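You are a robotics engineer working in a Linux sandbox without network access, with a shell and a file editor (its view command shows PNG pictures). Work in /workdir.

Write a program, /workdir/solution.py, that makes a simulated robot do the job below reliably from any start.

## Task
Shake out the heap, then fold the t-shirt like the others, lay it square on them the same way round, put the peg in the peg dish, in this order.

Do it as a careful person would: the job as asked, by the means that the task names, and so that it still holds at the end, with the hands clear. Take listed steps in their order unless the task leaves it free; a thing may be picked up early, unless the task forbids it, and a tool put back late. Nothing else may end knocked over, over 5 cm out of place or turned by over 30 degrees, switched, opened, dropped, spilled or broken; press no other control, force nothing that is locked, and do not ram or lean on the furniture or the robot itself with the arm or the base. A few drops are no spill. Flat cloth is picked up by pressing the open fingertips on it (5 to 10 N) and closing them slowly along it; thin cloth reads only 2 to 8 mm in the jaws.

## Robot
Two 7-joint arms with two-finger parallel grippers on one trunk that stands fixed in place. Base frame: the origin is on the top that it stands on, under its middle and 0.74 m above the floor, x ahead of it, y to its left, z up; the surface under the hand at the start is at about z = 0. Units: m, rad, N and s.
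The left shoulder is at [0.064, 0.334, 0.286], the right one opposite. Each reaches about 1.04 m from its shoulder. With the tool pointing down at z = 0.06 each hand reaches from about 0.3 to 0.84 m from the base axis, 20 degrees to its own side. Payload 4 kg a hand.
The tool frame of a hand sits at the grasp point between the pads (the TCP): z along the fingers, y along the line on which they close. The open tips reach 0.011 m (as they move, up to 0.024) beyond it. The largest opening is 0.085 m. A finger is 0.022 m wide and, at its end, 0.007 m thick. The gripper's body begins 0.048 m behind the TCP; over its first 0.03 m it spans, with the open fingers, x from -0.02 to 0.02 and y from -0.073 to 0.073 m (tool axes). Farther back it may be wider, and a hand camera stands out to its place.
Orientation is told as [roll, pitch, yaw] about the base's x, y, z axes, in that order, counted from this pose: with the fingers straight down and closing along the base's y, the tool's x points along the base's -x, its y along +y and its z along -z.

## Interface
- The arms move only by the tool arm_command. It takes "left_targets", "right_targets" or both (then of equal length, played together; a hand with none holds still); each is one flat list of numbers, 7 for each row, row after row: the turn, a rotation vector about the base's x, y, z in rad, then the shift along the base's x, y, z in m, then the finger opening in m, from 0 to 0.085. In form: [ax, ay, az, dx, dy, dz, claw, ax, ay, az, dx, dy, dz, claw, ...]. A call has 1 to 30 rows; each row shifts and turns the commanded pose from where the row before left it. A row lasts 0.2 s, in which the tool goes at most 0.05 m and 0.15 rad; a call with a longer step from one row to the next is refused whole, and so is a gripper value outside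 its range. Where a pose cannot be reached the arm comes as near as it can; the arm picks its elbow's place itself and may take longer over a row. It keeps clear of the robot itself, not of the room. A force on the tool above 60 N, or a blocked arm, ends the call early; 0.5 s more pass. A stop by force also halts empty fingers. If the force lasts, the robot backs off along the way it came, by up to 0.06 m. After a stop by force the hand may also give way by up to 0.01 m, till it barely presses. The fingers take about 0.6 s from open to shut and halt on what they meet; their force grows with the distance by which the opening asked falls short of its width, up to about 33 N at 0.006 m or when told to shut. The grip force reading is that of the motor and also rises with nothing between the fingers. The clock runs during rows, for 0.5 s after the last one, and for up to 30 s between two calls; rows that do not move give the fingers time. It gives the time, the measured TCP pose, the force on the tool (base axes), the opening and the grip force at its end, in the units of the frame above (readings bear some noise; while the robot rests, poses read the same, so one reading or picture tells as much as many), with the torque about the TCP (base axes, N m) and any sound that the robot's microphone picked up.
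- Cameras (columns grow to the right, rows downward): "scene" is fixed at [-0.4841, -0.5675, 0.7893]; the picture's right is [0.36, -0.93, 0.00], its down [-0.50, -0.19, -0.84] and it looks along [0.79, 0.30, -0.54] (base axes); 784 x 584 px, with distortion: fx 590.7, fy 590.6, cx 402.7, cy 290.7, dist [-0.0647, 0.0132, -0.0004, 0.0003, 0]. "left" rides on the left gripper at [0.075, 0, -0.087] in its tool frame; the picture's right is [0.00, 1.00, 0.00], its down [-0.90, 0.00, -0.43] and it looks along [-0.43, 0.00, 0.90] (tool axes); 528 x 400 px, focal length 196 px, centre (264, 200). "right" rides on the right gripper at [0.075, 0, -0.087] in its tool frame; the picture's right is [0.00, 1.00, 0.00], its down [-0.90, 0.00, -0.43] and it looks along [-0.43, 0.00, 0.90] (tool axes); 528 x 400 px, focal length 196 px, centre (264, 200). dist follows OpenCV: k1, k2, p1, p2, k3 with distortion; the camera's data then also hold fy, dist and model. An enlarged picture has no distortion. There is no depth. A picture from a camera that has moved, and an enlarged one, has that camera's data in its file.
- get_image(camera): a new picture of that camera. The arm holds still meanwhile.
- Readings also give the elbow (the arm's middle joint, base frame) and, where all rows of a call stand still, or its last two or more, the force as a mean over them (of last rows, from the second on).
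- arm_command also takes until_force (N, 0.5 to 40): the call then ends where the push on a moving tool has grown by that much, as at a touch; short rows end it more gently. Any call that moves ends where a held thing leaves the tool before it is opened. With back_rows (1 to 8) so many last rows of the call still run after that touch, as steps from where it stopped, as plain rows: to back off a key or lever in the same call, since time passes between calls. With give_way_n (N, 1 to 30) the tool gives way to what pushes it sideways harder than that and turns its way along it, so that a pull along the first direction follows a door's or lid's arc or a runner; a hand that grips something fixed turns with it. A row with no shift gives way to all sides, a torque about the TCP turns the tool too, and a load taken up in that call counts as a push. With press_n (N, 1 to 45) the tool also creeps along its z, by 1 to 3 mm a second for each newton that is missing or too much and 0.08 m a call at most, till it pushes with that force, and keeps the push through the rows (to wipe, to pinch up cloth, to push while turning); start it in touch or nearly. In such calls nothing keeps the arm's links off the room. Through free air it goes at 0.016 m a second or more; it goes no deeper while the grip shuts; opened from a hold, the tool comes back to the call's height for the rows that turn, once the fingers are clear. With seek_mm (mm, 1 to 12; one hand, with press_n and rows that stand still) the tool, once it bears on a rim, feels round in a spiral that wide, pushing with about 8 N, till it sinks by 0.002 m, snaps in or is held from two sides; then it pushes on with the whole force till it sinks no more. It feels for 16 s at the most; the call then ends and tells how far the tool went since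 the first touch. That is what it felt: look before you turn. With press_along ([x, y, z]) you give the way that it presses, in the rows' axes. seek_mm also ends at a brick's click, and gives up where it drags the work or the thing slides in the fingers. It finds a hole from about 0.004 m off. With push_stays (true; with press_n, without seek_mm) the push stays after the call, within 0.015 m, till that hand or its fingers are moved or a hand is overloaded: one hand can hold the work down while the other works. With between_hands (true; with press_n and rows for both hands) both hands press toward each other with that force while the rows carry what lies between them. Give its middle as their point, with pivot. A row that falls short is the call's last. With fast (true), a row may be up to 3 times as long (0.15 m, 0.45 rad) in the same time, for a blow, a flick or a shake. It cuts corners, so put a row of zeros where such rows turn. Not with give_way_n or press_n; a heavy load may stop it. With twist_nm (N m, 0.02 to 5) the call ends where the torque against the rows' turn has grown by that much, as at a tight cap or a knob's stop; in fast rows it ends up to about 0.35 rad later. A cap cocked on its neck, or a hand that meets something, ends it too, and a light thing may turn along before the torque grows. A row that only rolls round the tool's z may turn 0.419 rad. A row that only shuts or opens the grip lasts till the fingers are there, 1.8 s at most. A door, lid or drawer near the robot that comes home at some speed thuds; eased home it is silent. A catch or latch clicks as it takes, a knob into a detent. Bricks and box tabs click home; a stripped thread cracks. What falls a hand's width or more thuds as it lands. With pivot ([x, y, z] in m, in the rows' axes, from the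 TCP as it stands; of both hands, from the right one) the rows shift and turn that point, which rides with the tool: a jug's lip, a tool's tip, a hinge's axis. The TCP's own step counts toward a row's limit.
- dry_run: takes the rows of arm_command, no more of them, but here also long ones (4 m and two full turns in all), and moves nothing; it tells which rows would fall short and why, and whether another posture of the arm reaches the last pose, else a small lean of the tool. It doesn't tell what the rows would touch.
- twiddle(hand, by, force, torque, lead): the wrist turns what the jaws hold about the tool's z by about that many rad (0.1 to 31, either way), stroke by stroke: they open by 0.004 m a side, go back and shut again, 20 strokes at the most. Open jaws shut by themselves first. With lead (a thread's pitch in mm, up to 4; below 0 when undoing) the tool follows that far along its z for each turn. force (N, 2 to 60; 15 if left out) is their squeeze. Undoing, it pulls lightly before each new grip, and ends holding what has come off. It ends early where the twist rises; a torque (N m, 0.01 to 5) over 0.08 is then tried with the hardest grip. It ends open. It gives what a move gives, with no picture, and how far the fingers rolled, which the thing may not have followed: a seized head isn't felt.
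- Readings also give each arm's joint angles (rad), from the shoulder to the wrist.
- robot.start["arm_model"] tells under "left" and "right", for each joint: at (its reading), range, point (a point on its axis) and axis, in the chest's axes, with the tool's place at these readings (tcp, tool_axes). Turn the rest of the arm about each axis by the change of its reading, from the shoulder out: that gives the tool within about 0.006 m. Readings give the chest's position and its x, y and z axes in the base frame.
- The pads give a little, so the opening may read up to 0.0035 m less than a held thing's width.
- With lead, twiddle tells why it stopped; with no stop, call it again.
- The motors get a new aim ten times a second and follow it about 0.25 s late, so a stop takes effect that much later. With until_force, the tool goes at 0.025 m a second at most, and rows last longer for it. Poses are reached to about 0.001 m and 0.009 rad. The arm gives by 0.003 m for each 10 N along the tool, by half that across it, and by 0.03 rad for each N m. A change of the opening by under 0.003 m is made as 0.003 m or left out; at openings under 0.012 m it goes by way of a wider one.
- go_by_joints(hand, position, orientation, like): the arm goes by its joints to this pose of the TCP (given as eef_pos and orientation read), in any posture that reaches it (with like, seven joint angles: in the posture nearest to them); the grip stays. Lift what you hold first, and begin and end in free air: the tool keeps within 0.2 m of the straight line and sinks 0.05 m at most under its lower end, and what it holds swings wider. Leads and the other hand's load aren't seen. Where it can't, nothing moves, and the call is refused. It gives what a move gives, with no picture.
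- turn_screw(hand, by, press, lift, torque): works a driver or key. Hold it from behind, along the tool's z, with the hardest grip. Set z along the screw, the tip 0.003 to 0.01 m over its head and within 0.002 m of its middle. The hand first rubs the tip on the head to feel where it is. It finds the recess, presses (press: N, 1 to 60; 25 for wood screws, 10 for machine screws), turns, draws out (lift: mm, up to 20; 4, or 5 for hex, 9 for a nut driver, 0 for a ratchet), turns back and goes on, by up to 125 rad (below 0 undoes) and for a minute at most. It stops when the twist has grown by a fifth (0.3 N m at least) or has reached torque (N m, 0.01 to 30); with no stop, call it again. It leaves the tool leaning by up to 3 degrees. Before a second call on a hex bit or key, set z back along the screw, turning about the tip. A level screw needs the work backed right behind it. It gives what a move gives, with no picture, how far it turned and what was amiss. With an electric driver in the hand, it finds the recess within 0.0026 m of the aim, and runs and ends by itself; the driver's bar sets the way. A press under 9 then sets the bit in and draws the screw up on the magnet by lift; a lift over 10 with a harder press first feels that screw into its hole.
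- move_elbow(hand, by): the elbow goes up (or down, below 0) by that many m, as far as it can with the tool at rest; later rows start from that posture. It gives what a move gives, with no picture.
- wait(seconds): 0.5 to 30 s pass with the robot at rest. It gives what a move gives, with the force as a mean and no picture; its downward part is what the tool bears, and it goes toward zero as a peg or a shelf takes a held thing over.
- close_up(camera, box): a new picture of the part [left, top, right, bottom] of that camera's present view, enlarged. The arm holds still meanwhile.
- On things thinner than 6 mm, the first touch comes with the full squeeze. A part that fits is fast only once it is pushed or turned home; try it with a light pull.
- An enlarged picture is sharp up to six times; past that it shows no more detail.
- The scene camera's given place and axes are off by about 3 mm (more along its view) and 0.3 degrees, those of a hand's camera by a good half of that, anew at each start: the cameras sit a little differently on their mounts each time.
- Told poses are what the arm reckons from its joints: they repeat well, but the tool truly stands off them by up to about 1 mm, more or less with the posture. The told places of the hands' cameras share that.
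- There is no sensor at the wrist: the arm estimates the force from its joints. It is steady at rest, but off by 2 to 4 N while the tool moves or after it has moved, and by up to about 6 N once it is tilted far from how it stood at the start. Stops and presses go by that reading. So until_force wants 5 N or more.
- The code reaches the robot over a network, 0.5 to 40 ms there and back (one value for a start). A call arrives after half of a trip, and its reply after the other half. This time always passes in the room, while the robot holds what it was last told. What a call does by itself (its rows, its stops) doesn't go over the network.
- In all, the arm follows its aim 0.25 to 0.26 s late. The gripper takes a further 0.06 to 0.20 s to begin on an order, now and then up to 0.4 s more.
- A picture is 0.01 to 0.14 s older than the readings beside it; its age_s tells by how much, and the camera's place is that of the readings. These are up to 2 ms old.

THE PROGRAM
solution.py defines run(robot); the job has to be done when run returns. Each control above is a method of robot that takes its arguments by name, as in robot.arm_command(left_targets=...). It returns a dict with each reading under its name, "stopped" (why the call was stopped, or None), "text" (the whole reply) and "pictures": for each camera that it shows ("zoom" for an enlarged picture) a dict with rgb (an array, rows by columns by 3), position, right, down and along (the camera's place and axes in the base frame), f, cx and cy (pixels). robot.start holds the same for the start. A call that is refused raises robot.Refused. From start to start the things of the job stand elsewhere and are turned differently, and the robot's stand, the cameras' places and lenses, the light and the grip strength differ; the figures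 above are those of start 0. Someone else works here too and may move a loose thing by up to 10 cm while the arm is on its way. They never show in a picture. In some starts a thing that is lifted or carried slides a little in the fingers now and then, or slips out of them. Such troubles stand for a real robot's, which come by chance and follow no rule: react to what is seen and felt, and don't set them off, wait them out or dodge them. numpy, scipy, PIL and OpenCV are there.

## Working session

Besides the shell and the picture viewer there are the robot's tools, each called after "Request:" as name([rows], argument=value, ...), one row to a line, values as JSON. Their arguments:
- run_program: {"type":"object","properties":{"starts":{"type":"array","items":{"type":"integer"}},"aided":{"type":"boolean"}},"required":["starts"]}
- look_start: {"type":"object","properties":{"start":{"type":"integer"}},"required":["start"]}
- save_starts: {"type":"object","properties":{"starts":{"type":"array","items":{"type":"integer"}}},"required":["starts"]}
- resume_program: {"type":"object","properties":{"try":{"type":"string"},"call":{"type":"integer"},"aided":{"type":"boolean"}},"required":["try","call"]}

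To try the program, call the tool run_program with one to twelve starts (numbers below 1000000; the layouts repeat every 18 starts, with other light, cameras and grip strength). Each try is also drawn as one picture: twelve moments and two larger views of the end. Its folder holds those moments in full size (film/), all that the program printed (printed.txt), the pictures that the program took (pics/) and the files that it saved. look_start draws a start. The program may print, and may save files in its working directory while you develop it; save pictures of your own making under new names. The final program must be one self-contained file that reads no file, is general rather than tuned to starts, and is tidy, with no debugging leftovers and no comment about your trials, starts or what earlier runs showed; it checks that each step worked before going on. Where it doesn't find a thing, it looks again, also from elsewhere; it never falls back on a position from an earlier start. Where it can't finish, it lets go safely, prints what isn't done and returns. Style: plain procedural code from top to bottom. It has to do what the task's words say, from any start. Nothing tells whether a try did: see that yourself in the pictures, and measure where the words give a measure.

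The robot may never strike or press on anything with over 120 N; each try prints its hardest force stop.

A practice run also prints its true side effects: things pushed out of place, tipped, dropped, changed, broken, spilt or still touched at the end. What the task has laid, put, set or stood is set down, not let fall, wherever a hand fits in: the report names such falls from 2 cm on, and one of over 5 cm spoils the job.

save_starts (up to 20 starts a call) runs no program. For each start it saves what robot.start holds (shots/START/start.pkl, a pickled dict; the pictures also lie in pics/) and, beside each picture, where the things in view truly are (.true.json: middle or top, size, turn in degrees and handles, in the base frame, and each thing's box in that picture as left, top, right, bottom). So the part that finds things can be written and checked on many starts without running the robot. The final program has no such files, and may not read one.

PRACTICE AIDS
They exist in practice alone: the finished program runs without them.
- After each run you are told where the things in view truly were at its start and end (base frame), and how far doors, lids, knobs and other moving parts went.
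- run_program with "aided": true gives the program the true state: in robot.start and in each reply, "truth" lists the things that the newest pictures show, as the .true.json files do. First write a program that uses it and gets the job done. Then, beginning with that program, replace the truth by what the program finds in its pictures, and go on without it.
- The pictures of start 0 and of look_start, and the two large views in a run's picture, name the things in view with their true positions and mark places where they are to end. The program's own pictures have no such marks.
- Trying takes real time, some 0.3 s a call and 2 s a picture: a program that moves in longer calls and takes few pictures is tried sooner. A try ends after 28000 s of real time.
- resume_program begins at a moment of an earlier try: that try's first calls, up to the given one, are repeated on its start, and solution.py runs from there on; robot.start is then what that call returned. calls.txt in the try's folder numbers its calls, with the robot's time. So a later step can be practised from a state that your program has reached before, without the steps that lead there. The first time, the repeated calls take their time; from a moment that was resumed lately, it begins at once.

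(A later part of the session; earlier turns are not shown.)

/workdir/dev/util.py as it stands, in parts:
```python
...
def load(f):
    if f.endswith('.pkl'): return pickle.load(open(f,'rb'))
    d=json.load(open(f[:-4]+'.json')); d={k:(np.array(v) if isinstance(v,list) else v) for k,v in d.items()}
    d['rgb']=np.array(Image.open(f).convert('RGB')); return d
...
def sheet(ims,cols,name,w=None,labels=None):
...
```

```bash
cd /workdir && cat src/b_vision.py
```

```text
# ---------------------------------------------------------------- pictures
# Plans are pictures redrawn as seen from straight above: columns run along x, rows along y.

CELL = 0.002
PLAN_ORIGIN = np.array([-0.25, -1.0])
PLAN_SIZE = (550, 800)
PLAN_X, PLAN_Y = np.meshgrid(*(PLAN_ORIGIN[k] + CELL * np.arange(PLAN_SIZE[k]) for k in (0, 1)))


def camera_matrix(picture):
    right, down, along = (np.array(picture[key]) for key in ('right', 'down', 'along'))
    return np.array([picture['f'] * right + (picture['cx'] - 0.5) * along,
                     picture['f'] * down + (picture['cy'] - 0.5) * along, along])


def project(picture, points):
    pixels = (np.asarray(points) - picture['position']) @ camera_matrix(picture).T
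    return pixels[..., :2] / np.maximum(pixels[..., 2:], 1e-3)


def table_grey(picture):
    pixels = picture['rgb'][::6, ::6].reshape(-1, 3).astype(np.float32)
    greys = pixels[(pixels.min(1) > 50) & (np.ptp(pixels, axis=1) < 0.27 * pixels.max(1))]
    return np.median(greys, axis=0) if len(greys) > 100 else np.full(3, 130, np.float32)


def plan_view(picture, z):
    cells = np.array([[CELL, 0, 0], [0, CELL, 0], np.r_[PLAN_ORIGIN, z] - picture['position']]).T
    warp = camera_matrix(picture) @ cells
    rgb = cv2.GaussianBlur(picture['rgb'] * (130 / picture.get('grey', table_grey(picture))), (0, 0), 0.7)
    rgb = cv2.warpPerspective(rgb, warp, PLAN_SIZE, flags=cv2.INTER_LINEAR | cv2.WARP_INVERSE_MAP)
    rgb[warp[2, 0] * np.arange(PLAN_SIZE[0]) + warp[2, 1] * np.arange(PLAN_SIZE[1])[:, None] + warp[2, 2] < 0.01] = 0
    return rgb


def photograph(hand):
    return state['robot'].get_image(camera=hand)['pictures'][hand]


def enlarge(hand, picture, points):
    """A sharper picture of the part of the view that holds the points of the table."""
    pixels = project(picture, np.c_[points, np.zeros(len(points))])
    size = np.array(picture['rgb'].shape[1::-1])
    half = size * np.clip(((np.ptp(pixels, axis=0) + 24) / size).max(), 0.18, 1) / 2
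    middle = np.clip((pixels.min(0) + pixels.max(0)) / 2, half, size - half)
    box = np.r_[middle - half, middle + half].round().astype(int).tolist()
    return dict(state['robot'].close_up(camera=hand, box=box)['pictures']['zoom'], grey=table_grey(picture))


def colour_mask(rgb, colour):
    red, green, blue = cv2.split(rgb)
    total = red + green + blue + 30
    if colour == 'blue':
        return (blue - red > 0.1 * total) & (blue > green)
    if colour == 'green':
        return (green - red > 0.08 * total) & (green > blue)
    if colour == 'red':
        return (red - green > 0.13 * total) & (green - blue < 0.08 * total)
    return (green - blue > 0.1 * total) & (red > green)


def grown(mask, cells):
    return cv2.dilate(mask.astype(np.uint8), np.ones((2 * cells + 1,) * 2, np.uint8)) > 0


def largest_blob(mask):
    """The largest patch of a mask, with its holes filled."""
    mask = cv2.morphologyEx(mask.astype(np.uint8), cv2.MORPH_OPEN, np.ones((3, 3), np.uint8))
    outlines = cv2.findContours(mask, cv2.RETR_EXTERNAL, cv2.CHAIN_APPROX_NONE)[0]
    blob = np.zeros_like(mask)
    if outlines:
        cv2.drawContours(blob, [max(outlines, key=cv2.contourArea)], -1, 1, -1)
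    return blob > 0


def points_of(mask):
    return np.c_[PLAN_X[mask], PLAN_Y[mask]]


def box_of(points):
    """Middle, long axis, length and width of the smallest rectangle round the points."""
    corners = cv2.boxPoints(cv2.minAreaRect((1000 * points).astype(np.float32))).astype(float) / 1000
    long, short = sorted((corners[1] - corners[0], corners[2] - corners[1]), key=np.linalg.norm, reverse=True)
    return corners.mean(0), unit(long), np.linalg.norm(long), np.linalg.norm(short)


def end_of(cloth, direction, radius=0.045):
    """The middle of the cloth that lies farthest in a direction."""
    return cloth[np.linalg.norm(cloth - cloth[np.argmax(cloth @ direction)], axis=1) < radius].mean(0)


def outline_of(mask):
    """The border of a patch, anticlockwise, with a point every cell's width."""
    border = max(cv2.findContours(mask.astype(np.uint8), cv2.RETR_EXTERNAL, cv2.CHAIN_APPROX_NONE)[0], key=len)
    border = gaussian_filter1d(border[::-1, 0] * CELL + PLAN_ORIGIN, 1.5, axis=0, mode='wrap')
    run = np.r_[0, np.cumsum(np.linalg.norm(np.diff(border, axis=0), axis=1))]
    return np.stack([np.interp(np.arange(0, run[-1], CELL), run, column) for column in border.T], 1)


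def turns_of(border, steps):
    """How much a border turns outward within so many steps either way."""
    before, after = border - np.roll(border, steps, 0), np.roll(border, -steps, 0) - border
    return np.arctan2(before[:, 0] * after[:, 1] - before[:, 1] * after[:, 0], (before * after).sum(1))


def corners_of(border, steps, least):
    turn = turns_of(border, steps)
    return np.flatnonzero((turn > least) & (turn >= maximum_filter1d(turn, 2 * steps + 1, mode='wrap')))


def find_room_corner(picture):
    """Where the green mat of the next bench meets the back wall; the shelf and the side wall are reckoned from it."""
    mat = points_of(largest_blob(colour_mask(plan_view(picture, 0), 'green')))
    if len(mat) < 500:
        return None
    edge = np.percentile(mat[:, 1], 0.5) - 0.005
    return np.array([mat[mat[:, 1] < edge + 0.025, 0].max(), edge])


# ---------------------------------------------------------------- reading the shirt
# Places on the shirt are [down, sideways] from the middle between the two tips of its collar.

SHIRT_LENGTH, COLLAR_HALF, BODY_HALF, SLEEVE_REACH = 0.68, 0.073, 0.238, 0.355
FOLDED_HALF, FOLDED_LENGTH, PILE_HALF, PILE_TOP = 0.135, 0.36, 0.143, 0.043
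SHOULDER_LINE, HEM_LINE, INSET = 0.084, 0.144, 0.014


def on_table(collar, places):
    middle, down = collar
    return middle + np.asarray(places) @ np.array([down, across(down)])


def on_shirt(collar, points):
    middle, down = collar
    return (points - middle) @ np.array([down, across(down)]).T


def find_collar(border):
    """The shallow arc between two sharp tips: its middle and the way down the shirt, or None."""
    best, collar = 1.15, None
    tips, sharp, wide = corners_of(border, 6, 0.5), turns_of(border, 6), turns_of(border, 22)
    for first in tips:
        for last in tips:
            steps = (last - first) % len(border)
            width = np.linalg.norm(border[last] - border[first])
            if not (60 < steps < 100 and width > 0.11):
                continue
            guess = (border[first] + border[last]) / 2, across(unit(border[last] - border[first]))
            down, sideways = on_shirt(guess, np.roll(border, -first, 0)[:steps + 1]).T
            arc = 1 - (2 * sideways / width) ** 2
            depth = down @ arc / (arc @ arc)
            excess = [np.std(down - depth * arc) / 0.005, abs(steps * CELL - 0.154) / 0.02, 1 - depth / 0.014,
                      (0.95 - sharp[[first, last]].min()) / 0.35, (wide[[first, last]].max() - 1.2) / 0.3]
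            misfit = np.linalg.norm(np.maximum(excess, 0))
            if misfit < best:
                best, collar = misfit, guess
    return collar


def find_half_collar(border, expected):
    """The collar, told from one sharp tip with the arc on one side and the straight shoulder on the other; or None.

    Where it is expected at the left end of the cloth, a rougher match will do there."""
    best, collar = 1, None
    sharp, wide = turns_of(border, 6), turns_of(border, 22)
    for tip in corners_of(border, 6, 0.9):
        for side in (1, -1):
            walk = np.roll((border - border[tip])[::side], -tip if side > 0 else tip + 1, 0)
            along = unit(walk[65] - walk[14])
            ahead, inward = (walk @ np.array([along, side * across(along)]).T).T
            near, far = np.arctan2(inward[[-10, -30]], -ahead[[-10, -30]])
            excess = [np.ptp(inward[14:65]) / 0.006, (inward[14] - 0.0065) / 0.006, (near - 0.93) / 0.4,
                      (wide[tip] - 0.9) / 0.55, max(far - near + 0.15, 0) / 0.2, max(1.2 - sharp[tip], 0) / 0.35]
            down = 0.3 * along + 0.954 * side * across(along)
            likely = expected and side > 0 and down[1] < -0.9 and border[tip, 1] > border[:, 1].max() - 0.05
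            misfit = np.linalg.norm(excess) / (1.8 if likely else 1)
            if misfit < best:
                best, collar = misfit, (border[tip] + side * COLLAR_HALF * across(down), down)
    return collar


def seam_depths(picture, lines):
    """For each of a set of lines on the cloth, 1 mm apart, how much darker it is all along than the cloth beside it."""
    blue = cv2.GaussianBlur(picture['rgb'][..., 2].astype(np.float32), (0, 0), 0.6)
    pixels = project(picture, np.dstack([lines, 0 * lines[..., 0] + 0.005])).astype(np.float32)
    levels = np.log(cv2.remap(blue, pixels[..., 0], pixels[..., 1], cv2.INTER_LINEAR) + 1)
    return np.pad((levels[:-12] + levels[12:]) / 2 - levels[6:-6], ((6, 6), (0, 0)))


def shows_neckline(picture, collar):
    """Whether the deep seam of the front neckline is seen on the side nearer the robot."""
    share = np.linspace(0.35, 0.8, 40)
    sideways = -0.088 * share - np.arange(-0.02, 0.0205, 0.001)[:, None]
    curves = [np.dstack([drop * (1 - share ** 2) + 0 * sideways, sideways]) for drop in np.arange(0.08, 0.126, 0.005)]
    return np.percentile([seam_depths(picture, on_table(collar, curve)) for curve in curves], 25, axis=2).max() > 0.003


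def find_flap(picture, mask, tip, shoulder):
    """For a shirt folded from a shoulder to a tip of its hem: the other corner of the hem, if that half lies on top.

    Its side seam then shows as a dark straight line."""
    inner = ~grown(~mask, 4)
    best, corner = 0.037, None
    for angle in heading(shoulder - tip) + np.radians(np.arange(30, 70, 1.5)):
        way = np.array([np.cos(angle), np.sin(angle)])
        corners = tip + np.outer(np.arange(0.335, 0.525, 0.001), way)
        lines = corners[:, None] - np.outer(np.linspace(0.03, 0.25, 45), across(way))
        columns, rows = np.clip((lines - PLAN_ORIGIN) / CELL, 0, np.array(PLAN_SIZE) - 1).astype(int).transpose(2, 0, 1)
        depths = gaussian_filter1d(seam_depths(picture, lines) * inner[rows, columns], 1.5, axis=1)
        depths = np.percentile(maximum_filter1d(depths, 5, axis=0), 25, axis=1)
        if depths.max() > best:
            best, corner = depths.max(), corners[depths.argmax()]
    log('SEE flap', round(best, 3))
    return corner


def inside(border, index):
    """The spot to pinch at a point of the border."""
    edge = np.roll(border, -index, 0)
    return edge[0] + INSET * across(unit(edge[8] - edge[-8]))


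def bare_hem(border, collar, index, flap):
    """A spot on the hem of the upper flap that has nothing of the shirt under it, or None."""
    edge = np.roll(border, -index, 0)[::-1][:300]
    way = unit(edge[0] - flap)
    step = np.argmin(np.abs((edge[:250] - flap) @ way - 0.105))
    crooked = np.ptp((edge[max(step - 60, 0):step + 20] - flap) @ across(way))
    log('SEE bare', on_shirt(collar, edge[step]), on_shirt(collar, flap), round(crooked, 3))
    if on_shirt(collar, np.array([edge[step], flap]))[:, 1].max() < -0.295 and crooked < 0.016:
        return inside(border, index - step)
    return None


def find_hem_corner(border, collar):
    """The corner of the hem on the side nearer the robot, as an index into the border; or None."""
    best, found = 1, None
    for index in corners_of(border, 12, 0.8):
        down, sideways = on_shirt(collar, border[index])
        longer = np.hypot(down, sideways) - np.hypot(SHIRT_LENGTH, BODY_HALF)
        askew = np.arctan2(-sideways, down) - np.arctan2(BODY_HALF, SHIRT_LENGTH)
        misfit = np.hypot((longer + 0.03) / 0.085, (askew - 0.05) / 0.28)
        if misfit < best:
            best, found = misfit, index
    return found


def square_hem(border, collar, index):
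    """Where the line to pinch meets a hem that lies flat and single from its corner, or None."""
    hem = np.roll(border, -index, 0)
    seam = hem[::-1]
    along_hem, along_seam = unit(hem[80] - hem[10]), unit(seam[120] - seam[10])
    crooked = np.abs((hem[10:80] - hem[10]) @ across(along_hem)).max()
    if crooked > 0.012 or abs(along_hem @ along_seam) > 0.22 or along_seam @ collar[1] > -0.97:
        return None
    inward = np.abs((hem[:80] - seam[25:120].mean(0)) @ across(along_seam))
    return hem[np.argmin(np.abs(inward - BODY_HALF + HEM_LINE))] + INSET * along_seam


def along_shoulder(border, collar, side, distance):
    """Just inside the upper edge of a shoulder or sleeve, so far from the tip of the collar."""
    tip = np.argmin(np.linalg.norm(border - on_table(collar, [0, side * COLLAR_HALF]), axis=1))
    return inside(border, tip - side * round(distance / CELL))


def loose_corners(border, cloth):
    """Spots just inside the corners of the cloth; the near and square ones, likely of the hem, come first."""
    found = []
    for index in corners_of(border, 22, 1.0):
        walk = np.roll(border, -index, 0) - border[index]
        crooked = max(np.abs(leg @ across(unit(leg[-1]))).max() for leg in (walk[:95], walk[:-95:-1]))
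        misfit = crooked / 0.02 + abs(unit(walk[95]) @ unit(walk[-95]))
        spot = cloth[np.linalg.norm(cloth - border[index], axis=1) < 0.045].mean(0)
        found.append((min(misfit, 1.6) + 4 * spot[0] + 3 * max(spot[1] - work_middle(), 0), spot))
    return [spot for _, spot in sorted(found, key=lambda entry: entry[0])]


def folded_shape(border, collar):
    """For a shirt with both sides folded in: its axis and length, and how far it is off a neat band."""
    down, sideways = on_shirt(collar, border).T
    length = np.percentile(down[np.abs(sideways) < 0.1], 90)
    edges = [(down > 0.08) & (down < length - 0.04) & (side * sideways > 0) for side in (1, -1)]
    if length < 0.25 or min(edge.sum() for edge in edges) < 40:
        return collar, length, 1
    slope, offset = np.mean([np.polyfit(down[edge], sideways[edge], 1) for edge in edges], 0)
    axis = on_table(collar, [0, offset]), unit(collar[1] + slope * across(collar[1]))
    down, sideways = on_shirt(axis, border).T
    flaw = max(np.abs(np.abs(sideways[edges[0] | edges[1]]) - PILE_HALF).max(), abs(offset), -down.min())
    return axis, np.median(down[(np.abs(sideways) < 0.11) & (down > 0.15)]), flaw


def edges_at(axis, border, down):
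    """How far sideways the two edges of a folded shirt lie, so far down from its collar."""
    places = on_shirt(axis, border)
    sideways = places[np.abs(places[:, 0] - down) < 0.015, 1]
    return np.array([sideways.min(), sideways.max()])


def stack_mask(picture, z):
    """The patch of cloth on the tray."""
    return largest_blob(colour_mask(plan_view(picture, z), 'blue') & (PLAN_Y < SHOULDER['right'][1] - 0.04))


def find_logo(picture, z, mask):
    logo = points_of(largest_blob(colour_mask(plan_view(picture, z), 'yellow') & grown(mask, 8)))
    return logo.mean(0) if len(logo) > 150 else None


def find_pile(picture):
    """The folded shirts beside the right arm: their axis and length. The logo tells which way they lie."""
    mask = stack_mask(picture, PILE_TOP - 0.008)
    logo = find_logo(picture, PILE_TOP, mask)
    if mask.sum() * CELL ** 2 < 0.06 or logo is None:
        raise Setback('the pile is not in sight')
    state['tray'] = points_of(mask).max(0) + [0.025, 0.028]
    middle, down, length, _ = box_of(points_of(mask))
    down = down * np.sign((logo - middle) @ across(down))
    return (middle - down * length / 2, down), length


def find_peg_and_dish(picture):
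    """The boxes round the red peg and the yellow dish; None for one that is not seen whole."""
    boxes = []
    for colour, z, least, most in (('red', 0.012, 0.06, 0.1), ('yellow', 0.028, 0.11, 0.16)):
        points = points_of(largest_blob(colour_mask(plan_view(picture, z), colour) & (PLAN_Y < work_middle() + 0.1)))
        box = box_of(points) if len(points) > 100 else None
        boxes.append(box if box and least < box[2] < most else None)
    return boxes


def lies_in(peg, dish):
    ends = on_shirt(dish[:2], on_table(peg[:2], [[-peg[2] / 2, 0], [peg[2] / 2, 0]]))
    return (np.abs(ends) < np.array(dish[2:]) / 2).all()
```

```bash
cd /workdir && cat dev/hook.py dev/main2.py dev/x3.py dev/x.sh dev/r.sh; ls; ls tries 2>/dev/null | tail -20; nproc
```

```text
# ---- development harness
import time, pickle, os, re, sys, traceback
np.set_printoptions(precision=3, suppress=True, linewidth=220)
DEV = dict(n=0, t0=time.time(), cpu=time.process_time())
START = int(re.findall(r'start(\d+)', os.getcwd())[0]) if re.findall(r'start(\d+)', os.getcwd()) else -1
def log(*a):
    with open('log.txt', 'a') as f: f.write(' '.join(str(x) for x in a) + '\n')
def where():
    return '>'.join(f.name for f in traceback.extract_stack() if (f.name in globals() or f.name == 'call') and f.name not in ('where', 'run', 'main', 'play', 'move'))
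class Spy:
    def __init__(self, robot): self.robot = robot; self.start = robot.start; self.Refused = robot.Refused
    def __getattr__(self, name):
        def call(**kw):
            cpu = time.process_time() - DEV['cpu']
            r = getattr(self.robot, name)(**kw); DEV['n'] += 1; n = DEV['n']
            head = f"#{n} [{time.time()-DEV['t0']:.0f}s t={r.get('t', 0):.1f} cpu={cpu:.2f}] {name} {where()[:-5]}"
            T = next((t for t in r.get('truth') or [] if isinstance(t, dict) and 'lies_open' in t), None)
            if name in ('get_image', 'close_up'):
                log(head, *(['\n     T', {k: v for k, v in T.items() if k not in ('box', 'name', 'corners')}] if T else []))
                p = r['pictures']['zoom' if name == 'close_up' else kw['camera']]
                pickle.dump(dict(p, truth=T, corner=state['corner'], poses={h: state[h].copy() for h in HANDS}), open(f"p{n:03d}_{('x>x>'+where()).split('>')[-3]}_{kw['camera']}{'z' if name == 'close_up' else ''}.pkl", 'wb'))
            elif 'left_eef_pos' in r:
                hs = [h for h in HANDS if h + '_targets' in kw or kw.get('hand') == h]
                rows = len(kw.get(hs[0] + '_targets', [])) // 7 if hs else 0
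                log(head, f"rows={rows} stop={r['stopped']}", *[f"\n     {h[0]} {np.array(r[h+'_eef_pos'])} o={Rotation.from_euler('xyz', r[h+'_orientation']).apply([0,0,-1])[:2].round(2)} F={r[h+'_wrist_force']} w={r[h+'_grip_width']} f={r[h+'_finger_force']} q={np.round(r[h+'_joint angles'], 2)}" for h in hs])
                for k, v in r.items():
                    if k not in ('stopped', 'text', 't', 'truth', 'pictures') and not k.startswith(('left_', 'right_', 'chest')) and 'allow a turn' not in k: log('     !!', k, v)
            pickle.dump({k: v for k, v in state.items() if k not in ('robot', 'reply')}, open(f's{n:03d}.st', 'wb'))
            DEV['cpu'] = time.process_time()
            if name == 'arm_command' and DEV.get('snap') and re.search(DEV['snap'], where()):
                DEV['n'] += 1; p = self.robot.get_image(camera='scene')['pictures']['scene']
                cv2.imwrite(f"q{n:03d}_{where().split('>')[-2]}.jpg", p['rgb'][..., ::-1])
                pickle.dump({k: v for k, v in state.items() if k not in ('robot', 'reply')}, open(f's{n+1:03d}.st', 'wb'))
            return r
        return call
def restore(robot, folder, n):
    state.update(pickle.load(open(f'/workdir/runs/{folder}/s{n:03d}.st', 'rb')), robot=robot); DEV['n'] = n
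    r = robot.start if 'left_joint angles' in robot.start else robot.wait(seconds=0.5)
    take_reading(r)
print = log
def take_reading(reply, inner=take_reading):
    inner(reply)
    pickle.dump({k: v for k, v in state.items() if k not in ('robot', 'reply')}, open(f"s{DEV['n']:03d}.st", 'wb'))
class Stop(Exception): pass
def run(robot):
    try: main(Spy(robot))
    except Exception: log('EXC', traceback.format_exc())
def timed(name, limit):
    inner = globals()[name]
    def outer(*a, **k):
        if state['reply']['t'] > limit: raise Stop('NOT SQ TIME')
        return inner(*a, **k)
    globals()[name] = outer
def main(robot):
    for name, limit in (('hang_again', 190), ('take_heap', 190), ('lay_open', 240), ('take_off_pile', 0)): timed(name, limit)
    DEV['snap'] = 'lay_on_pile>call|lift_folded>call'
    begin(robot)
    try:
        if keep_at(stack_shirt, 25): log('STACKED')
    except Stop as e:
        log(str(e))
PILE = (np.array([0.352, -0.59]), np.array([-0.998, -0.059]))
def peek():
    p = view_tray(); m = stack_mask(p, PILE_TOP + 0.01); d, s = on_shirt(PILE, outline_of(m)).T
    logo = find_logo(p, PILE_TOP + 0.022, m)
    log('PLACED', np.array([d.min(), d.max(), s.min(), s.max()]), logo is not None and on_shirt(PILE, logo))
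    enlarge('right', p, on_table(PILE, [[-0.08, -0.18], [-0.08, 0.18], [0.4, -0.18], [0.4, 0.18]]))
def fold_in_half(axis, length, border):
    line = length / 2 + 0.016
    sides = dict(zip(HANDS, edges_at(axis, border, line) + [INSET, -INSET]))
    pinch({hand: (on_table(axis, [line, sides[hand]]), heading(axis[1]) + 1.5 * np.pi) for hand in HANDS}, 0.05)
    stations = [(0.26, 0.14), (0.05, 0.205), (0.05, 0.206), (0.26, 0.22), (0.43, 0.175), (0.56, 0.085), (0.64, 0.04)]
    move(speed=0.3, **{hand: [to(on_table(axis, [down, sides[hand]]), z=z, firm=(0.6, 1, 4)) for down, z in stations]
                       for hand in HANDS})
    check_holds(*HANDS)
    sweep_off(axis[1])
def lift_folded(axis, down, opening):
    facing = heading(-axis[1])
    spots = {hand: (on_table(axis, [down, side * GRIP_SPAN / 2]), facing + CARRY_YAW[hand])
             for hand, side in zip(HANDS, (-1, 1))}
    pinch(spots, opening, 0.002, leans={'left': (0.4, 0.06), 'right': (0, 0)} if CARRY_YAW['right'] < 2 else {'left': (0.06, -0.3), 'right': (0, 0)})
    x, y = on_table(axis, [down, 0])
    stations = [(x, y - 0.04, 0.16, facing), (x - 0.01, y - 0.12, 0.3, 1.2), (0.42, y - 0.2, 0.38, 0.6)]
    play(abreast(stations, 0.3, [(0.3, -0.2), (0.1, 0)]))
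    check_holds(*HANDS)
def lay_on_pile(pile, ends):
    facing = heading(-pile[1])
    rear = pile[0][0] - np.interp(pile[0][1], [-0.65, -0.57], [0.09, 0.15])
    def stations(places):
        return [(*on_table(pile, [down, 0]), z, facing) for down, z in places]
    leans = [(-0.3, -1.15), (0, -0.1)]
    play(abreast([(0.36, pile[0][1] + 0.14, 0.38, 0)] + stations([(rear - 0.16, 0.38), (rear, 0.38)]), 0.3, leans))
    check_holds(*HANDS)
    places = [(rear - 0.16, 0.38), (rear - 0.16, 0.38), (rear, 0.38), (rear, 0.33), (rear - 0.03, 0.22), (rear - 0.07, 0.16)]
    play(abreast(stations(places), [0.4, 1, 0.4, 1, 1, 1], [state[hand][3:5] for hand in HANDS], (0.5, 1, 2)))
    play(abreast(stations(ends), 0.15, [(0.07, -0.45), (0, 0)]))
def sweep_apart(ways):
    paths = route(speed=[0.018, 0.085, 0.17], **{hand: [to(state[hand][:3] + shift, lean=None, firm=(2, 1, 4))
                  for shift in np.c_[np.outer([0.01, 0.035, 0.035], way), [0.003, 0.015, 0.05]]] for hand, way in ways.items()})
    for path in paths.values(): path[:, 6] = 0.03
    play(paths)
def packet():
    picture, mask = look(); border = outline_of(mask); collar = find_collar(border) or find_half_collar(border)
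    shape = folded_shape(border, collar); log('SHAPE', shape, on_shirt(shape[0], find_logo(picture, 0.022, mask)))
    return shape[0], shape[1], border
def transfer(axis):
    global GRIP_SPAN
    if VAR == 1:
        CARRY_YAW.update(left=0, right=np.pi); GRIP_SPAN = 0.22
        lift_folded(axis, 0.08, 0.055); lay_on_pile(PILE, [(0.075, 0.085)])
        photograph('right'); sweep_apart({'left': -across(PILE[1]), 'right': across(PILE[1])}); peek()
    if VAR == 2:
        lift_folded(axis, 0.048, 0.075); lay_on_pile(PILE, [(0.05, 0.13), (0.045, 0.085)])
        photograph('right'); sweep_off(-PILE[1]); peek()
def main(robot):
    restore(robot, '011_start23', 51); DEV['snap'] = 'lift_folded>call|lay_on_pile>call'
    state['tray'] = state['corner'] - [0.36, 0.925]
    fold_in_half(*packet())
    transfer(packet()[0])
#!/bin/bash
cd /workdir; ./mk.sh src/a_motion.py src/b_vision.py src/c_unfold.py src/d_fold.py src/f_job.py dev/hook.py dev/$1.py; echo "VAR = ${2:-0}" >> solution.py
# summary of the newest run: log lines + sheet of snaps and pictures
R=$(ls -d /workdir/runs/* | tail -1); echo $R; grep -A12 EXC $R/log.txt | tail -4; grep -E "^(SHAPE|PLACED|SETB|SEE)|T \{" $R/log.txt | uniq | sed "s/'//g; s/array//g" | cut -c1-230
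python - <<P
import sys; sys.path.insert(0,'/workdir/dev'); from util import *
fs=sorted(glob.glob('$R/q*.jpg')+glob.glob('$R/p*z.pkl')+glob.glob('$R/p*_transfer_*.pkl')+glob.glob('$R/p*_main_*.pkl'),key=lambda f:os.path.basename(f)[1:4])
ims=[np.array(Image.open(f))[150:584,210:784] if f.endswith('jpg') else load(f)['rgb'] for f in fs]
sheet(ims[${1:-0}:],${2:-4},'/workdir/v/a.png',${3:-420},[os.path.basename(f)[:-4] for f in fs][${1:-0}:])
P
dev
mk.sh
pics
runs
shots
solution.py
src
src_v1
src_v2
src_v3
src_v4
src_v5
src_v6
src_v6b
src_v7
start0
v
2
```

```bash
cd /workdir && ls runs | tail -12; ls runs/030_start90 | grep -v '\.st$' | tr '\n' ' '; echo; grep -n -A3 -E "^#(5[1-9]|6[0-9]|7[0-9]|8[0-9]) " runs/030_start90/log.txt | cut -c1-200 | head -150
```

```text
029_start81
029_start82
029_start85
029_start86
029_start88
029_start89
030_start107
030_start90
030_start91
030_start92
030_start98
030_start99
calls.txt film film.png log.txt p003_view_tray_right.pkl p005_overview_right.pkl p006_look_rightz.pkl p008_overview_right.pkl p012_take_lowest_tip_left.pkl p018_take_lowest_tip_right.pkl p025_overview_right.pkl p026_look_rightz.pkl p033_overview_right.pkl p034_look_rightz.pkl p041_overview_right.pkl p042_look_rightz.pkl p050_overview_right.pkl p051_look_rightz.pkl p057_overview_right.pkl p058_look_rightz.pkl p060_view_tray_right.pkl p062_overview_right.pkl p063_look_rightz.pkl p077_view_tray_right.pkl p078_square_on_pile_rightz.pkl pics printed.txt q067_lift_folded.jpg q069_lay_on_pile.jpg q071_lay_on_pile.jpg q073_lay_on_pile.jpg solution.py 
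145:#51 [1569s t=0.0 cpu=0.03] close_up keep_at>stack_shirt>advance>look>enlarge 
146-     T {'centre': [0.456, -0.107, 0.007], 'top_z': 0.031, 'own_corners': [[0.325, -0.463, 0.003], [0.546, -0.449, 0.002], [0.409, 0.04, 0.001], [0.505, 0.054, 0.012]], 'lies_open': 0.55, 'neck': [
147-SEE area 0.191 collar (array([0.455, 0.216]), array([ 0.063, -0.998]))
148-SEE logo [0.197 0.072] shape (array([0.456, 0.216]), array([-0.013, -1.   ])) 0.6741322246552546 0.008356616490746455
--
150:#52 [1586s t=133.1 cpu=0.11] arm_command keep_at>stack_shirt>advance>fold_in_half>pinch rows=10 stop=None 
151-     l [ 0.319 -0.136  0.023] o=[-0.07  0.  ] F=[-0.1, 1.4, 6.9] w=0.0508 f=1.5 q=[ 1.15  0.88  0.21  1.49 -0.3   0.84 -0.79] 
152-     r [ 0.589 -0.139  0.025] o=[-0.05 -0.  ] F=[-1.5, -1.9, 10.2] w=0.0499 f=1.4 q=[ 0.24  0.94 -0.19  1.34  0.18  0.92 -0.48]
153:#53 [1643s t=136.8 cpu=0.00] arm_command keep_at>stack_shirt>advance>fold_in_half>pinch rows=8 stop=None 
154-     l [ 0.319 -0.137  0.027] o=[-0.07 -0.  ] F=[2.0, -0.1, 2.3] w=0.004 f=32.9 q=[ 1.14  0.87  0.21  1.49 -0.3   0.85 -0.79] 
155-     r [ 0.591 -0.138  0.029] o=[-0.05  0.  ] F=[0.4, -0.3, 5.5] w=0.0037 f=43.9 q=[ 0.23  0.94 -0.2   1.33  0.17  0.93 -0.48]
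156:#54 [1733s t=141.9 cpu=0.38] arm_command keep_at>stack_shirt>advance>fold_in_half rows=20 stop=None 
157-     l [ 0.313 -0.42   0.037] o=[ 0.02 -0.31] F=[-0.5, 0.9, -0.2] w=0.004 f=32.3 q=[ 1.27  1.24  0.22  0.64 -0.35  0.98 -1.06] 
158-     r [ 0.583 -0.426  0.038] o=[-0.03 -0.09] F=[-0.6, 1.3, 4.2] w=0.0037 f=43.9 q=[-0.23  0.85 -0.18  1.51  0.31  0.84 -0.11]
159:#55 [1757s t=143.7 cpu=0.06] arm_command keep_at>stack_shirt>advance>fold_in_half>sweep_off rows=6 stop=None 
160-     l [ 0.314 -0.46   0.087] o=[ 0.01 -0.41] F=[0.9, 0.4, -0.6] w=0.0301 f=0.1 q=[ 1.25  1.25  0.2   0.48 -0.38  1.04 -1.08] 
161-     r [ 0.582 -0.466  0.087] o=[-0.02 -0.11] F=[-1.1, -1.8, -0.8] w=0.0304 f=0.0 q=[-0.3   0.78 -0.18  1.47  0.3   0.92 -0.03]
162:#56 [1773s t=146.6 cpu=0.09] arm_command keep_at>stack_shirt>advance>look>overview rows=6 stop=None 
163-     l [0.19  0.063 0.381] o=[-0.19  0.3 ] F=[1.0, -0.5, -0.5] w=0.0849 f=0.0 q=[ 1.1   0.22  0.01  1.43 -0.03  1.85  0.04] 
164-     r [ 0.331 -0.151  0.499] o=[0.14 0.01] F=[1.5, 0.0, -0.1] w=0.0853 f=0.0 q=[ 0.14 -0.01 -0.49  1.26  0.07  1.77 -0.62]
165:#57 [1774s t=0.0 cpu=0.00] get_image keep_at>stack_shirt>advance>look>overview>photograph 
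166-     T {'centre': [0.457, -0.284, 0.011], 'top_z': 0.034, 'own_corners': [[0.311, -0.143, 0.01], [0.563, -0.133, 0.012], [0.423, -0.246, 0.006], [0.496, -0.237, 0.022]], 'lies_open': 0.31, 'neck':
167:#58 [1775s t=0.0 cpu=0.03] close_up keep_at>stack_shirt>advance>look>enlarge 
168-     T {'centre': [0.457, -0.284, 0.011], 'top_z': 0.034, 'own_corners': [[0.311, -0.143, 0.01], [0.563, -0.133, 0.012], [0.423, -0.246, 0.006], [0.496, -0.237, 0.022]], 'lies_open': 0.31, 'neck':
169-SEE area 0.108 collar (array([ 0.455, -0.092]), array([ 0.034, -0.999]))
170-SEE logo [0.202 0.083] shape (array([ 0.442, -0.092]), array([ 0.023, -1.   ])) 0.35238293516614383 0.021756799596271664
--
172:#59 [1779s t=149.7 cpu=0.11] arm_command keep_at>stack_shirt>view_tray rows=6 stop=None 
173-     l [0.19  0.064 0.38 ] o=[-0.26  0.24] F=[0.6, -0.4, 0.2] w=0.0849 f=0.2 q=[ 1.04  0.21  0.03  1.45 -0.1   1.83  0.12] 
174-     r [ 0.122 -0.651  0.42 ] o=[ 0.06 -0.02] F=[0.0, 0.1, 0.9] w=0.0853 f=0.0 q=[-0.51 -0.02  0.92  1.51 -0.04  1.61  1.42]
175:#60 [1780s t=0.0 cpu=0.00] get_image keep_at>stack_shirt>view_tray>photograph 
176-     T {'centre': [0.457, -0.284, 0.011], 'top_z': 0.034, 'own_corners': [[0.311, -0.143, 0.01], [0.563, -0.133, 0.012], [0.423, -0.246, 0.006], [0.496, -0.237, 0.022]], 'lies_open': 0.31, 'neck':
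177-PILE (array([ 0.333, -0.667]), array([-1.  ,  0.02])) 0.3527836877840264
178:#61 [1784s t=153.3 cpu=0.10] arm_command keep_at>stack_shirt>advance>look>overview rows=6 stop=None 
179-     l [0.191 0.063 0.38 ] o=[-0.25  0.18] F=[-0.1, -0.5, 0.4] w=0.0849 f=0.0 q=[ 1.02  0.17  0.03  1.48 -0.12  1.78  0.15] 
180-     r [ 0.33  -0.151  0.5  ] o=[0.14 0.02] F=[0.6, -1.8, -1.1] w=0.0853 f=0.1 q=[ 0.12 -0.02 -0.5   1.26  0.05  1.77 -0.6 ]
181:#62 [1785s t=0.0 cpu=0.00] get_image keep_at>stack_shirt>advance>look>overview>photograph 
182-     T {'centre': [0.457, -0.284, 0.011], 'top_z': 0.034, 'own_corners': [[0.311, -0.143, 0.01], [0.563, -0.133, 0.012], [0.423, -0.246, 0.006], [0.496, -0.237, 0.022]], 'lies_open': 0.31, 'neck':
183:#63 [1785s t=0.0 cpu=0.03] close_up keep_at>stack_shirt>advance>look>enlarge 
184-     T {'centre': [0.457, -0.284, 0.011], 'top_z': 0.034, 'own_corners': [[0.311, -0.143, 0.01], [0.563, -0.133, 0.012], [0.423, -0.246, 0.006], [0.496, -0.237, 0.022]], 'lies_open': 0.31, 'neck':
185-SEE area 0.108 collar (array([ 0.456, -0.092]), array([ 0.025, -1.   ]))
186-SEE logo [0.201 0.083] shape (array([ 0.442, -0.093]), array([ 0.023, -1.   ])) 0.35178091051746113 0.02149810860094642
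--
188:#64 [1791s t=158.2 cpu=0.04] go_by_joints keep_at>stack_shirt>lift_folded>take_posture rows=0 stop=None 
189-     r [ 0.494 -0.205  0.28 ] o=[-0.  0.] F=[-0.3, -1.0, 1.2] w=0.0853 f=0.0 q=[-0.45  0.87 -1.57  1.46  0.87  1.64  0.56]
190:#65 [1817s t=161.7 cpu=0.06] arm_command keep_at>stack_shirt>lift_folded>pinch rows=9 stop=None 
191-     l [ 0.334 -0.18   0.027] o=[ 0.06 -0.18] F=[0.2, 0.3, 5.2] w=0.0552 f=1.3 q=[ 1.06  0.84  0.    1.57 -0.07  0.54  0.55] 
192-     r [ 0.555 -0.175  0.029] o=[ 0.   -0.04] F=[-2.0, -1.3, 14.9] w=0.0552 f=3.6 q=[-0.26  1.24 -1.24  1.55  1.24  1.3   0.41]
193:#66 [1879s t=165.3 cpu=0.00] arm_command keep_at>stack_shirt>lift_folded>pinch rows=8 stop=None 
194-     l [ 0.34  -0.181  0.032] o=[ 0.07 -0.18] F=[8.7, -1.8, 2.1] w=0.0084 f=24.8 q=[ 1.06  0.83  0.01  1.57 -0.07  0.55  0.54] 
195-     r [ 0.552 -0.173  0.034] o=[-0.   -0.04] F=[-6.4, -2.0, 14.1] w=0.0059 f=29.3 q=[-0.26  1.23 -1.24  1.54  1.22  1.31  0.41]
196:#67 [1927s t=167.9 cpu=0.07] arm_command keep_at>stack_shirt>lift_folded rows=10 stop=None 
197-     l [ 0.346 -0.286  0.372] o=[ 0.39 -0.29] F=[2.9, -5.7, -1.7] w=0.0077 f=21.3 q=[ 1.26  0.61 -0.01  0.93  0.32  1.21  1.2 ] 
198-     r [ 0.478 -0.463  0.373] o=[ 0.08 -0.02] F=[-4.7, 5.8, -0.7] w=0.0056 f=26.3 q=[-1.11  0.68 -1.61  1.35  0.74  1.7   0.28]
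199:#69 [1974s t=170.7 cpu=0.15] arm_command keep_at>stack_shirt>lay_on_pile rows=10 stop=None 
200-     l [ 0.099 -0.54   0.365] o=[-0.55 -0.75] F=[2.0, -5.7, -1.7] w=0.0071 f=20.4 q=[ 1.02  1.18 -1.1   0.63  0.04  0.76  1.9 ] 
201-     r [ 0.078 -0.763  0.38 ] o=[ 0.19 -0.17] F=[1.7, 4.4, 1.5] w=0.0053 f=26.7 q=[-2.47  0.87 -1.95  1.44  0.85  1.68  0.72]
202:#71 [2020s t=173.0 cpu=0.16] arm_command keep_at>stack_shirt>lay_on_pile rows=8 stop=None 
203-     l [ 0.177 -0.541  0.139] o=[-0.54 -0.74] F=[1.5, -3.6, -0.5] w=0.0071 f=20.0 q=[ 0.94  1.52 -1.17  0.58  0.08  0.74  2.31] 
204-     r [ 0.158 -0.768  0.148] o=[0.2  0.03] F=[0.3, 3.2, 1.9] w=0.0053 f=26.3 q=[-2.22  1.16 -1.59  1.72  1.04  1.36  0.5 ]
205:#73 [2068s t=175.0 cpu=0.06] arm_command keep_at>stack_shirt>lay_on_pile rows=4 stop=None 
206-     l [ 0.253 -0.545  0.078] o=[-0.18 -0.7 ] F=[0.0, -2.7, 0.1] w=0.0071 f=19.6 q=[ 1.04  1.4  -0.77  0.58  0.28  0.6   2.04] 
207-     r [ 0.244 -0.77   0.085] o=[0.06 0.05] F=[-1.4, 2.4, 0.8] w=0.0047 f=44.2 q=[-1.89  1.19 -1.4   1.66  1.14  1.33  0.3 ]
208:#75 [2106s t=177.6 cpu=0.06] arm_command keep_at>stack_shirt>lay_on_pile>sweep_off rows=6 stop=None 
209-     l [ 0.257 -0.503  0.125] o=[-0.17 -0.67] F=[0.9, 0.9, -1.3] w=0.0301 f=0.0 q=[ 0.97  1.23 -0.73  0.81  0.29  0.59  1.96] 
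210-     r [ 0.242 -0.813  0.137] o=[0.07 0.03] F=[0.3, -1.0, 0.5] w=0.0301 f=0.0 q=[-1.87  1.14 -1.44  1.47  1.07  1.44  0.44]
211:#76 [2110s t=180.9 cpu=0.06] arm_command keep_at>stack_shirt>square_on_pile>view_tray rows=8 stop=None 
212-     l [0.19  0.064 0.381] o=[-0.29  0.17] F=[0.6, -0.8, 0.8] w=0.0853 f=0.1 q=[ 0.83  0.19 -0.16  1.48 -0.13  1.79  0.15] 
213-     r [ 0.122 -0.65   0.42 ] o=[0.1  0.01] F=[0.5, -1.9, -0.8] w=0.0853 f=0.1 q=[-2.44  0.69 -1.99  1.45  0.6   1.85  0.6 ]
214:#77 [2111s t=0.0 cpu=0.00] get_image keep_at>stack_shirt>square_on_pile>view_tray>photograph 
215-     T {'centre': [0.127, -0.651, 0.062], 'top_z': 0.1, 'own_corners': [[0.253, -0.572, 0.044], [0.178, -0.524, 0.044], [0.105, -0.766, 0.05], [0.114, -0.642, 0.057]], 'lies_open': 0.29, 'neck': [
216:#78 [2112s t=0.0 cpu=0.04] close_up keep_at>stack_shirt>square_on_pile>enlarge 
217-     T {'centre': [0.127, -0.651, 0.062], 'top_z': 0.1, 'own_corners': [[0.253, -0.572, 0.044], [0.178, -0.524, 0.044], [0.105, -0.766, 0.05], [0.114, -0.642, 0.057]], 'lies_open': 0.29, 'neck': [
218-SEE placed [-0.002 -0.003] extent [ 0.005  0.012 -0.168  0.163]
219-NOT SQUARE
```

```bash
cd /workdir && python - <<'P'
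import sys; sys.path.insert(0,'/workdir/dev'); from util import *
R='/workdir/runs/030_start90/'
ims=[load(R+'p051_look_rightz.pkl')['rgb'],load(R+'p063_look_rightz.pkl')['rgb'],load(R+'p078_square_on_pile_rightz.pkl')['rgb']]
ims+=[np.array(Image.open(R+f))[150:584,210:784] for f in ('q067_lift_folded.jpg','q069_lay_on_pile.jpg','q073_lay_on_pile.jpg')]
sheet(ims,3,'/workdir/v/a.png',600,['band','packet','pile','a','b','c'])
P
cat dev/util.py | head -40
```

```text
import pickle, numpy as np, cv2, json, glob, os
from PIL import Image
def load(f):
    if f.endswith('.pkl'): return pickle.load(open(f,'rb'))
    d=json.load(open(f[:-4]+'.json')); d={k:(np.array(v) if isinstance(v,list) else v) for k,v in d.items()}
    d['rgb']=np.array(Image.open(f).convert('RGB')); return d
def proj(p,P):
    d=np.asarray(P,float)-p['position']; z=d@p['along']; x=d@p['right']/z; y=d@p['down']/z
    if 'dist' in p:
        k1,k2,p1,p2,k3=p['dist']; r=x*x+y*y; s=1+k1*r+k2*r*r+k3*r**3
        x,y=x*s+2*p1*x*y+p2*(r+2*x*x),y*s+p1*(r+2*y*y)+2*p2*x*y
    u=p['f']*x+p['cx']; v=p.get('fy',p['f'])*y+p['cy']
    return np.where(z>0,u,-1e4),np.where(z>0,v,-1e4)
def ray(p,u,v):
    x=(u-p['cx'])/p['f']; y=(v-p['cy'])/p.get('fy',p['f'])
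    if 'dist' in p:
        x,y=cv2.undistortPoints(np.array([[[x,y]]],float),np.eye(3),np.array(p['dist'],float))[0,0]
    return p['along']+x*p['right']+y*p['down']
def onz(p,u,v,z=0):
    r=ray(p,u,v); return p['position']+r*(z-p['position'][2])/r[2]
def tri(obs):
    A=np.zeros((3,3));b=np.zeros(3)
    for p,u,v in obs:
        r=ray(p,u,v);r/=np.linalg.norm(r);M=np.eye(3)-np.outer(r,r);A+=M;b+=M@p['position']
    return np.linalg.solve(A,b)
def top(p,z=0,x=(-0.25,0.8),y=(-0.95,0.6),res=0.002,grid=True):
    X,Y=np.meshgrid(np.arange(x[1],x[0],-res),np.arange(y[1],y[0],-res),indexing='ij')
    u,v=proj(p,np.stack([X,Y,np.full_like(X,z)],-1))
    im=cv2.remap(p['rgb'],(u-0.5).astype('f4'),(v-0.5).astype('f4'),cv2.INTER_LINEAR)
    if grid:
        for gx in np.arange(np.ceil(x[0]*10)/10,x[1],0.1):
            r=int(round((x[1]-gx)/res)); im[r:r+1,::3]=(255,255,0); cv2.putText(im,f'{gx:.1f}',(0,r),0,0.35,(255,0,0))
        for gy in np.arange(np.ceil(y[0]*10)/10,y[1],0.1):
            c=int(round((y[1]-gy)/res)); im[::3,c:c+1]=(255,255,0); cv2.putText(im,f'{gy:.1f}',(c,10),0,0.35,(255,0,0))
    return im
def sheet(ims,cols,name,w=None,labels=None):
    ims=[np.array(Image.open(i).convert('RGB')) if isinstance(i,str) else i for i in ims]
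    if w: ims=[cv2.resize(i,(w,int(i.shape[0]*w/i.shape[1])),interpolation=cv2.INTER_AREA) for i in ims]
    W=max(i.shape[1] for i in ims);H=max(i.shape[0] for i in ims)
    out=np.zeros((H*((len(ims)+cols-1)//cols),W*cols,3),'u1')
```

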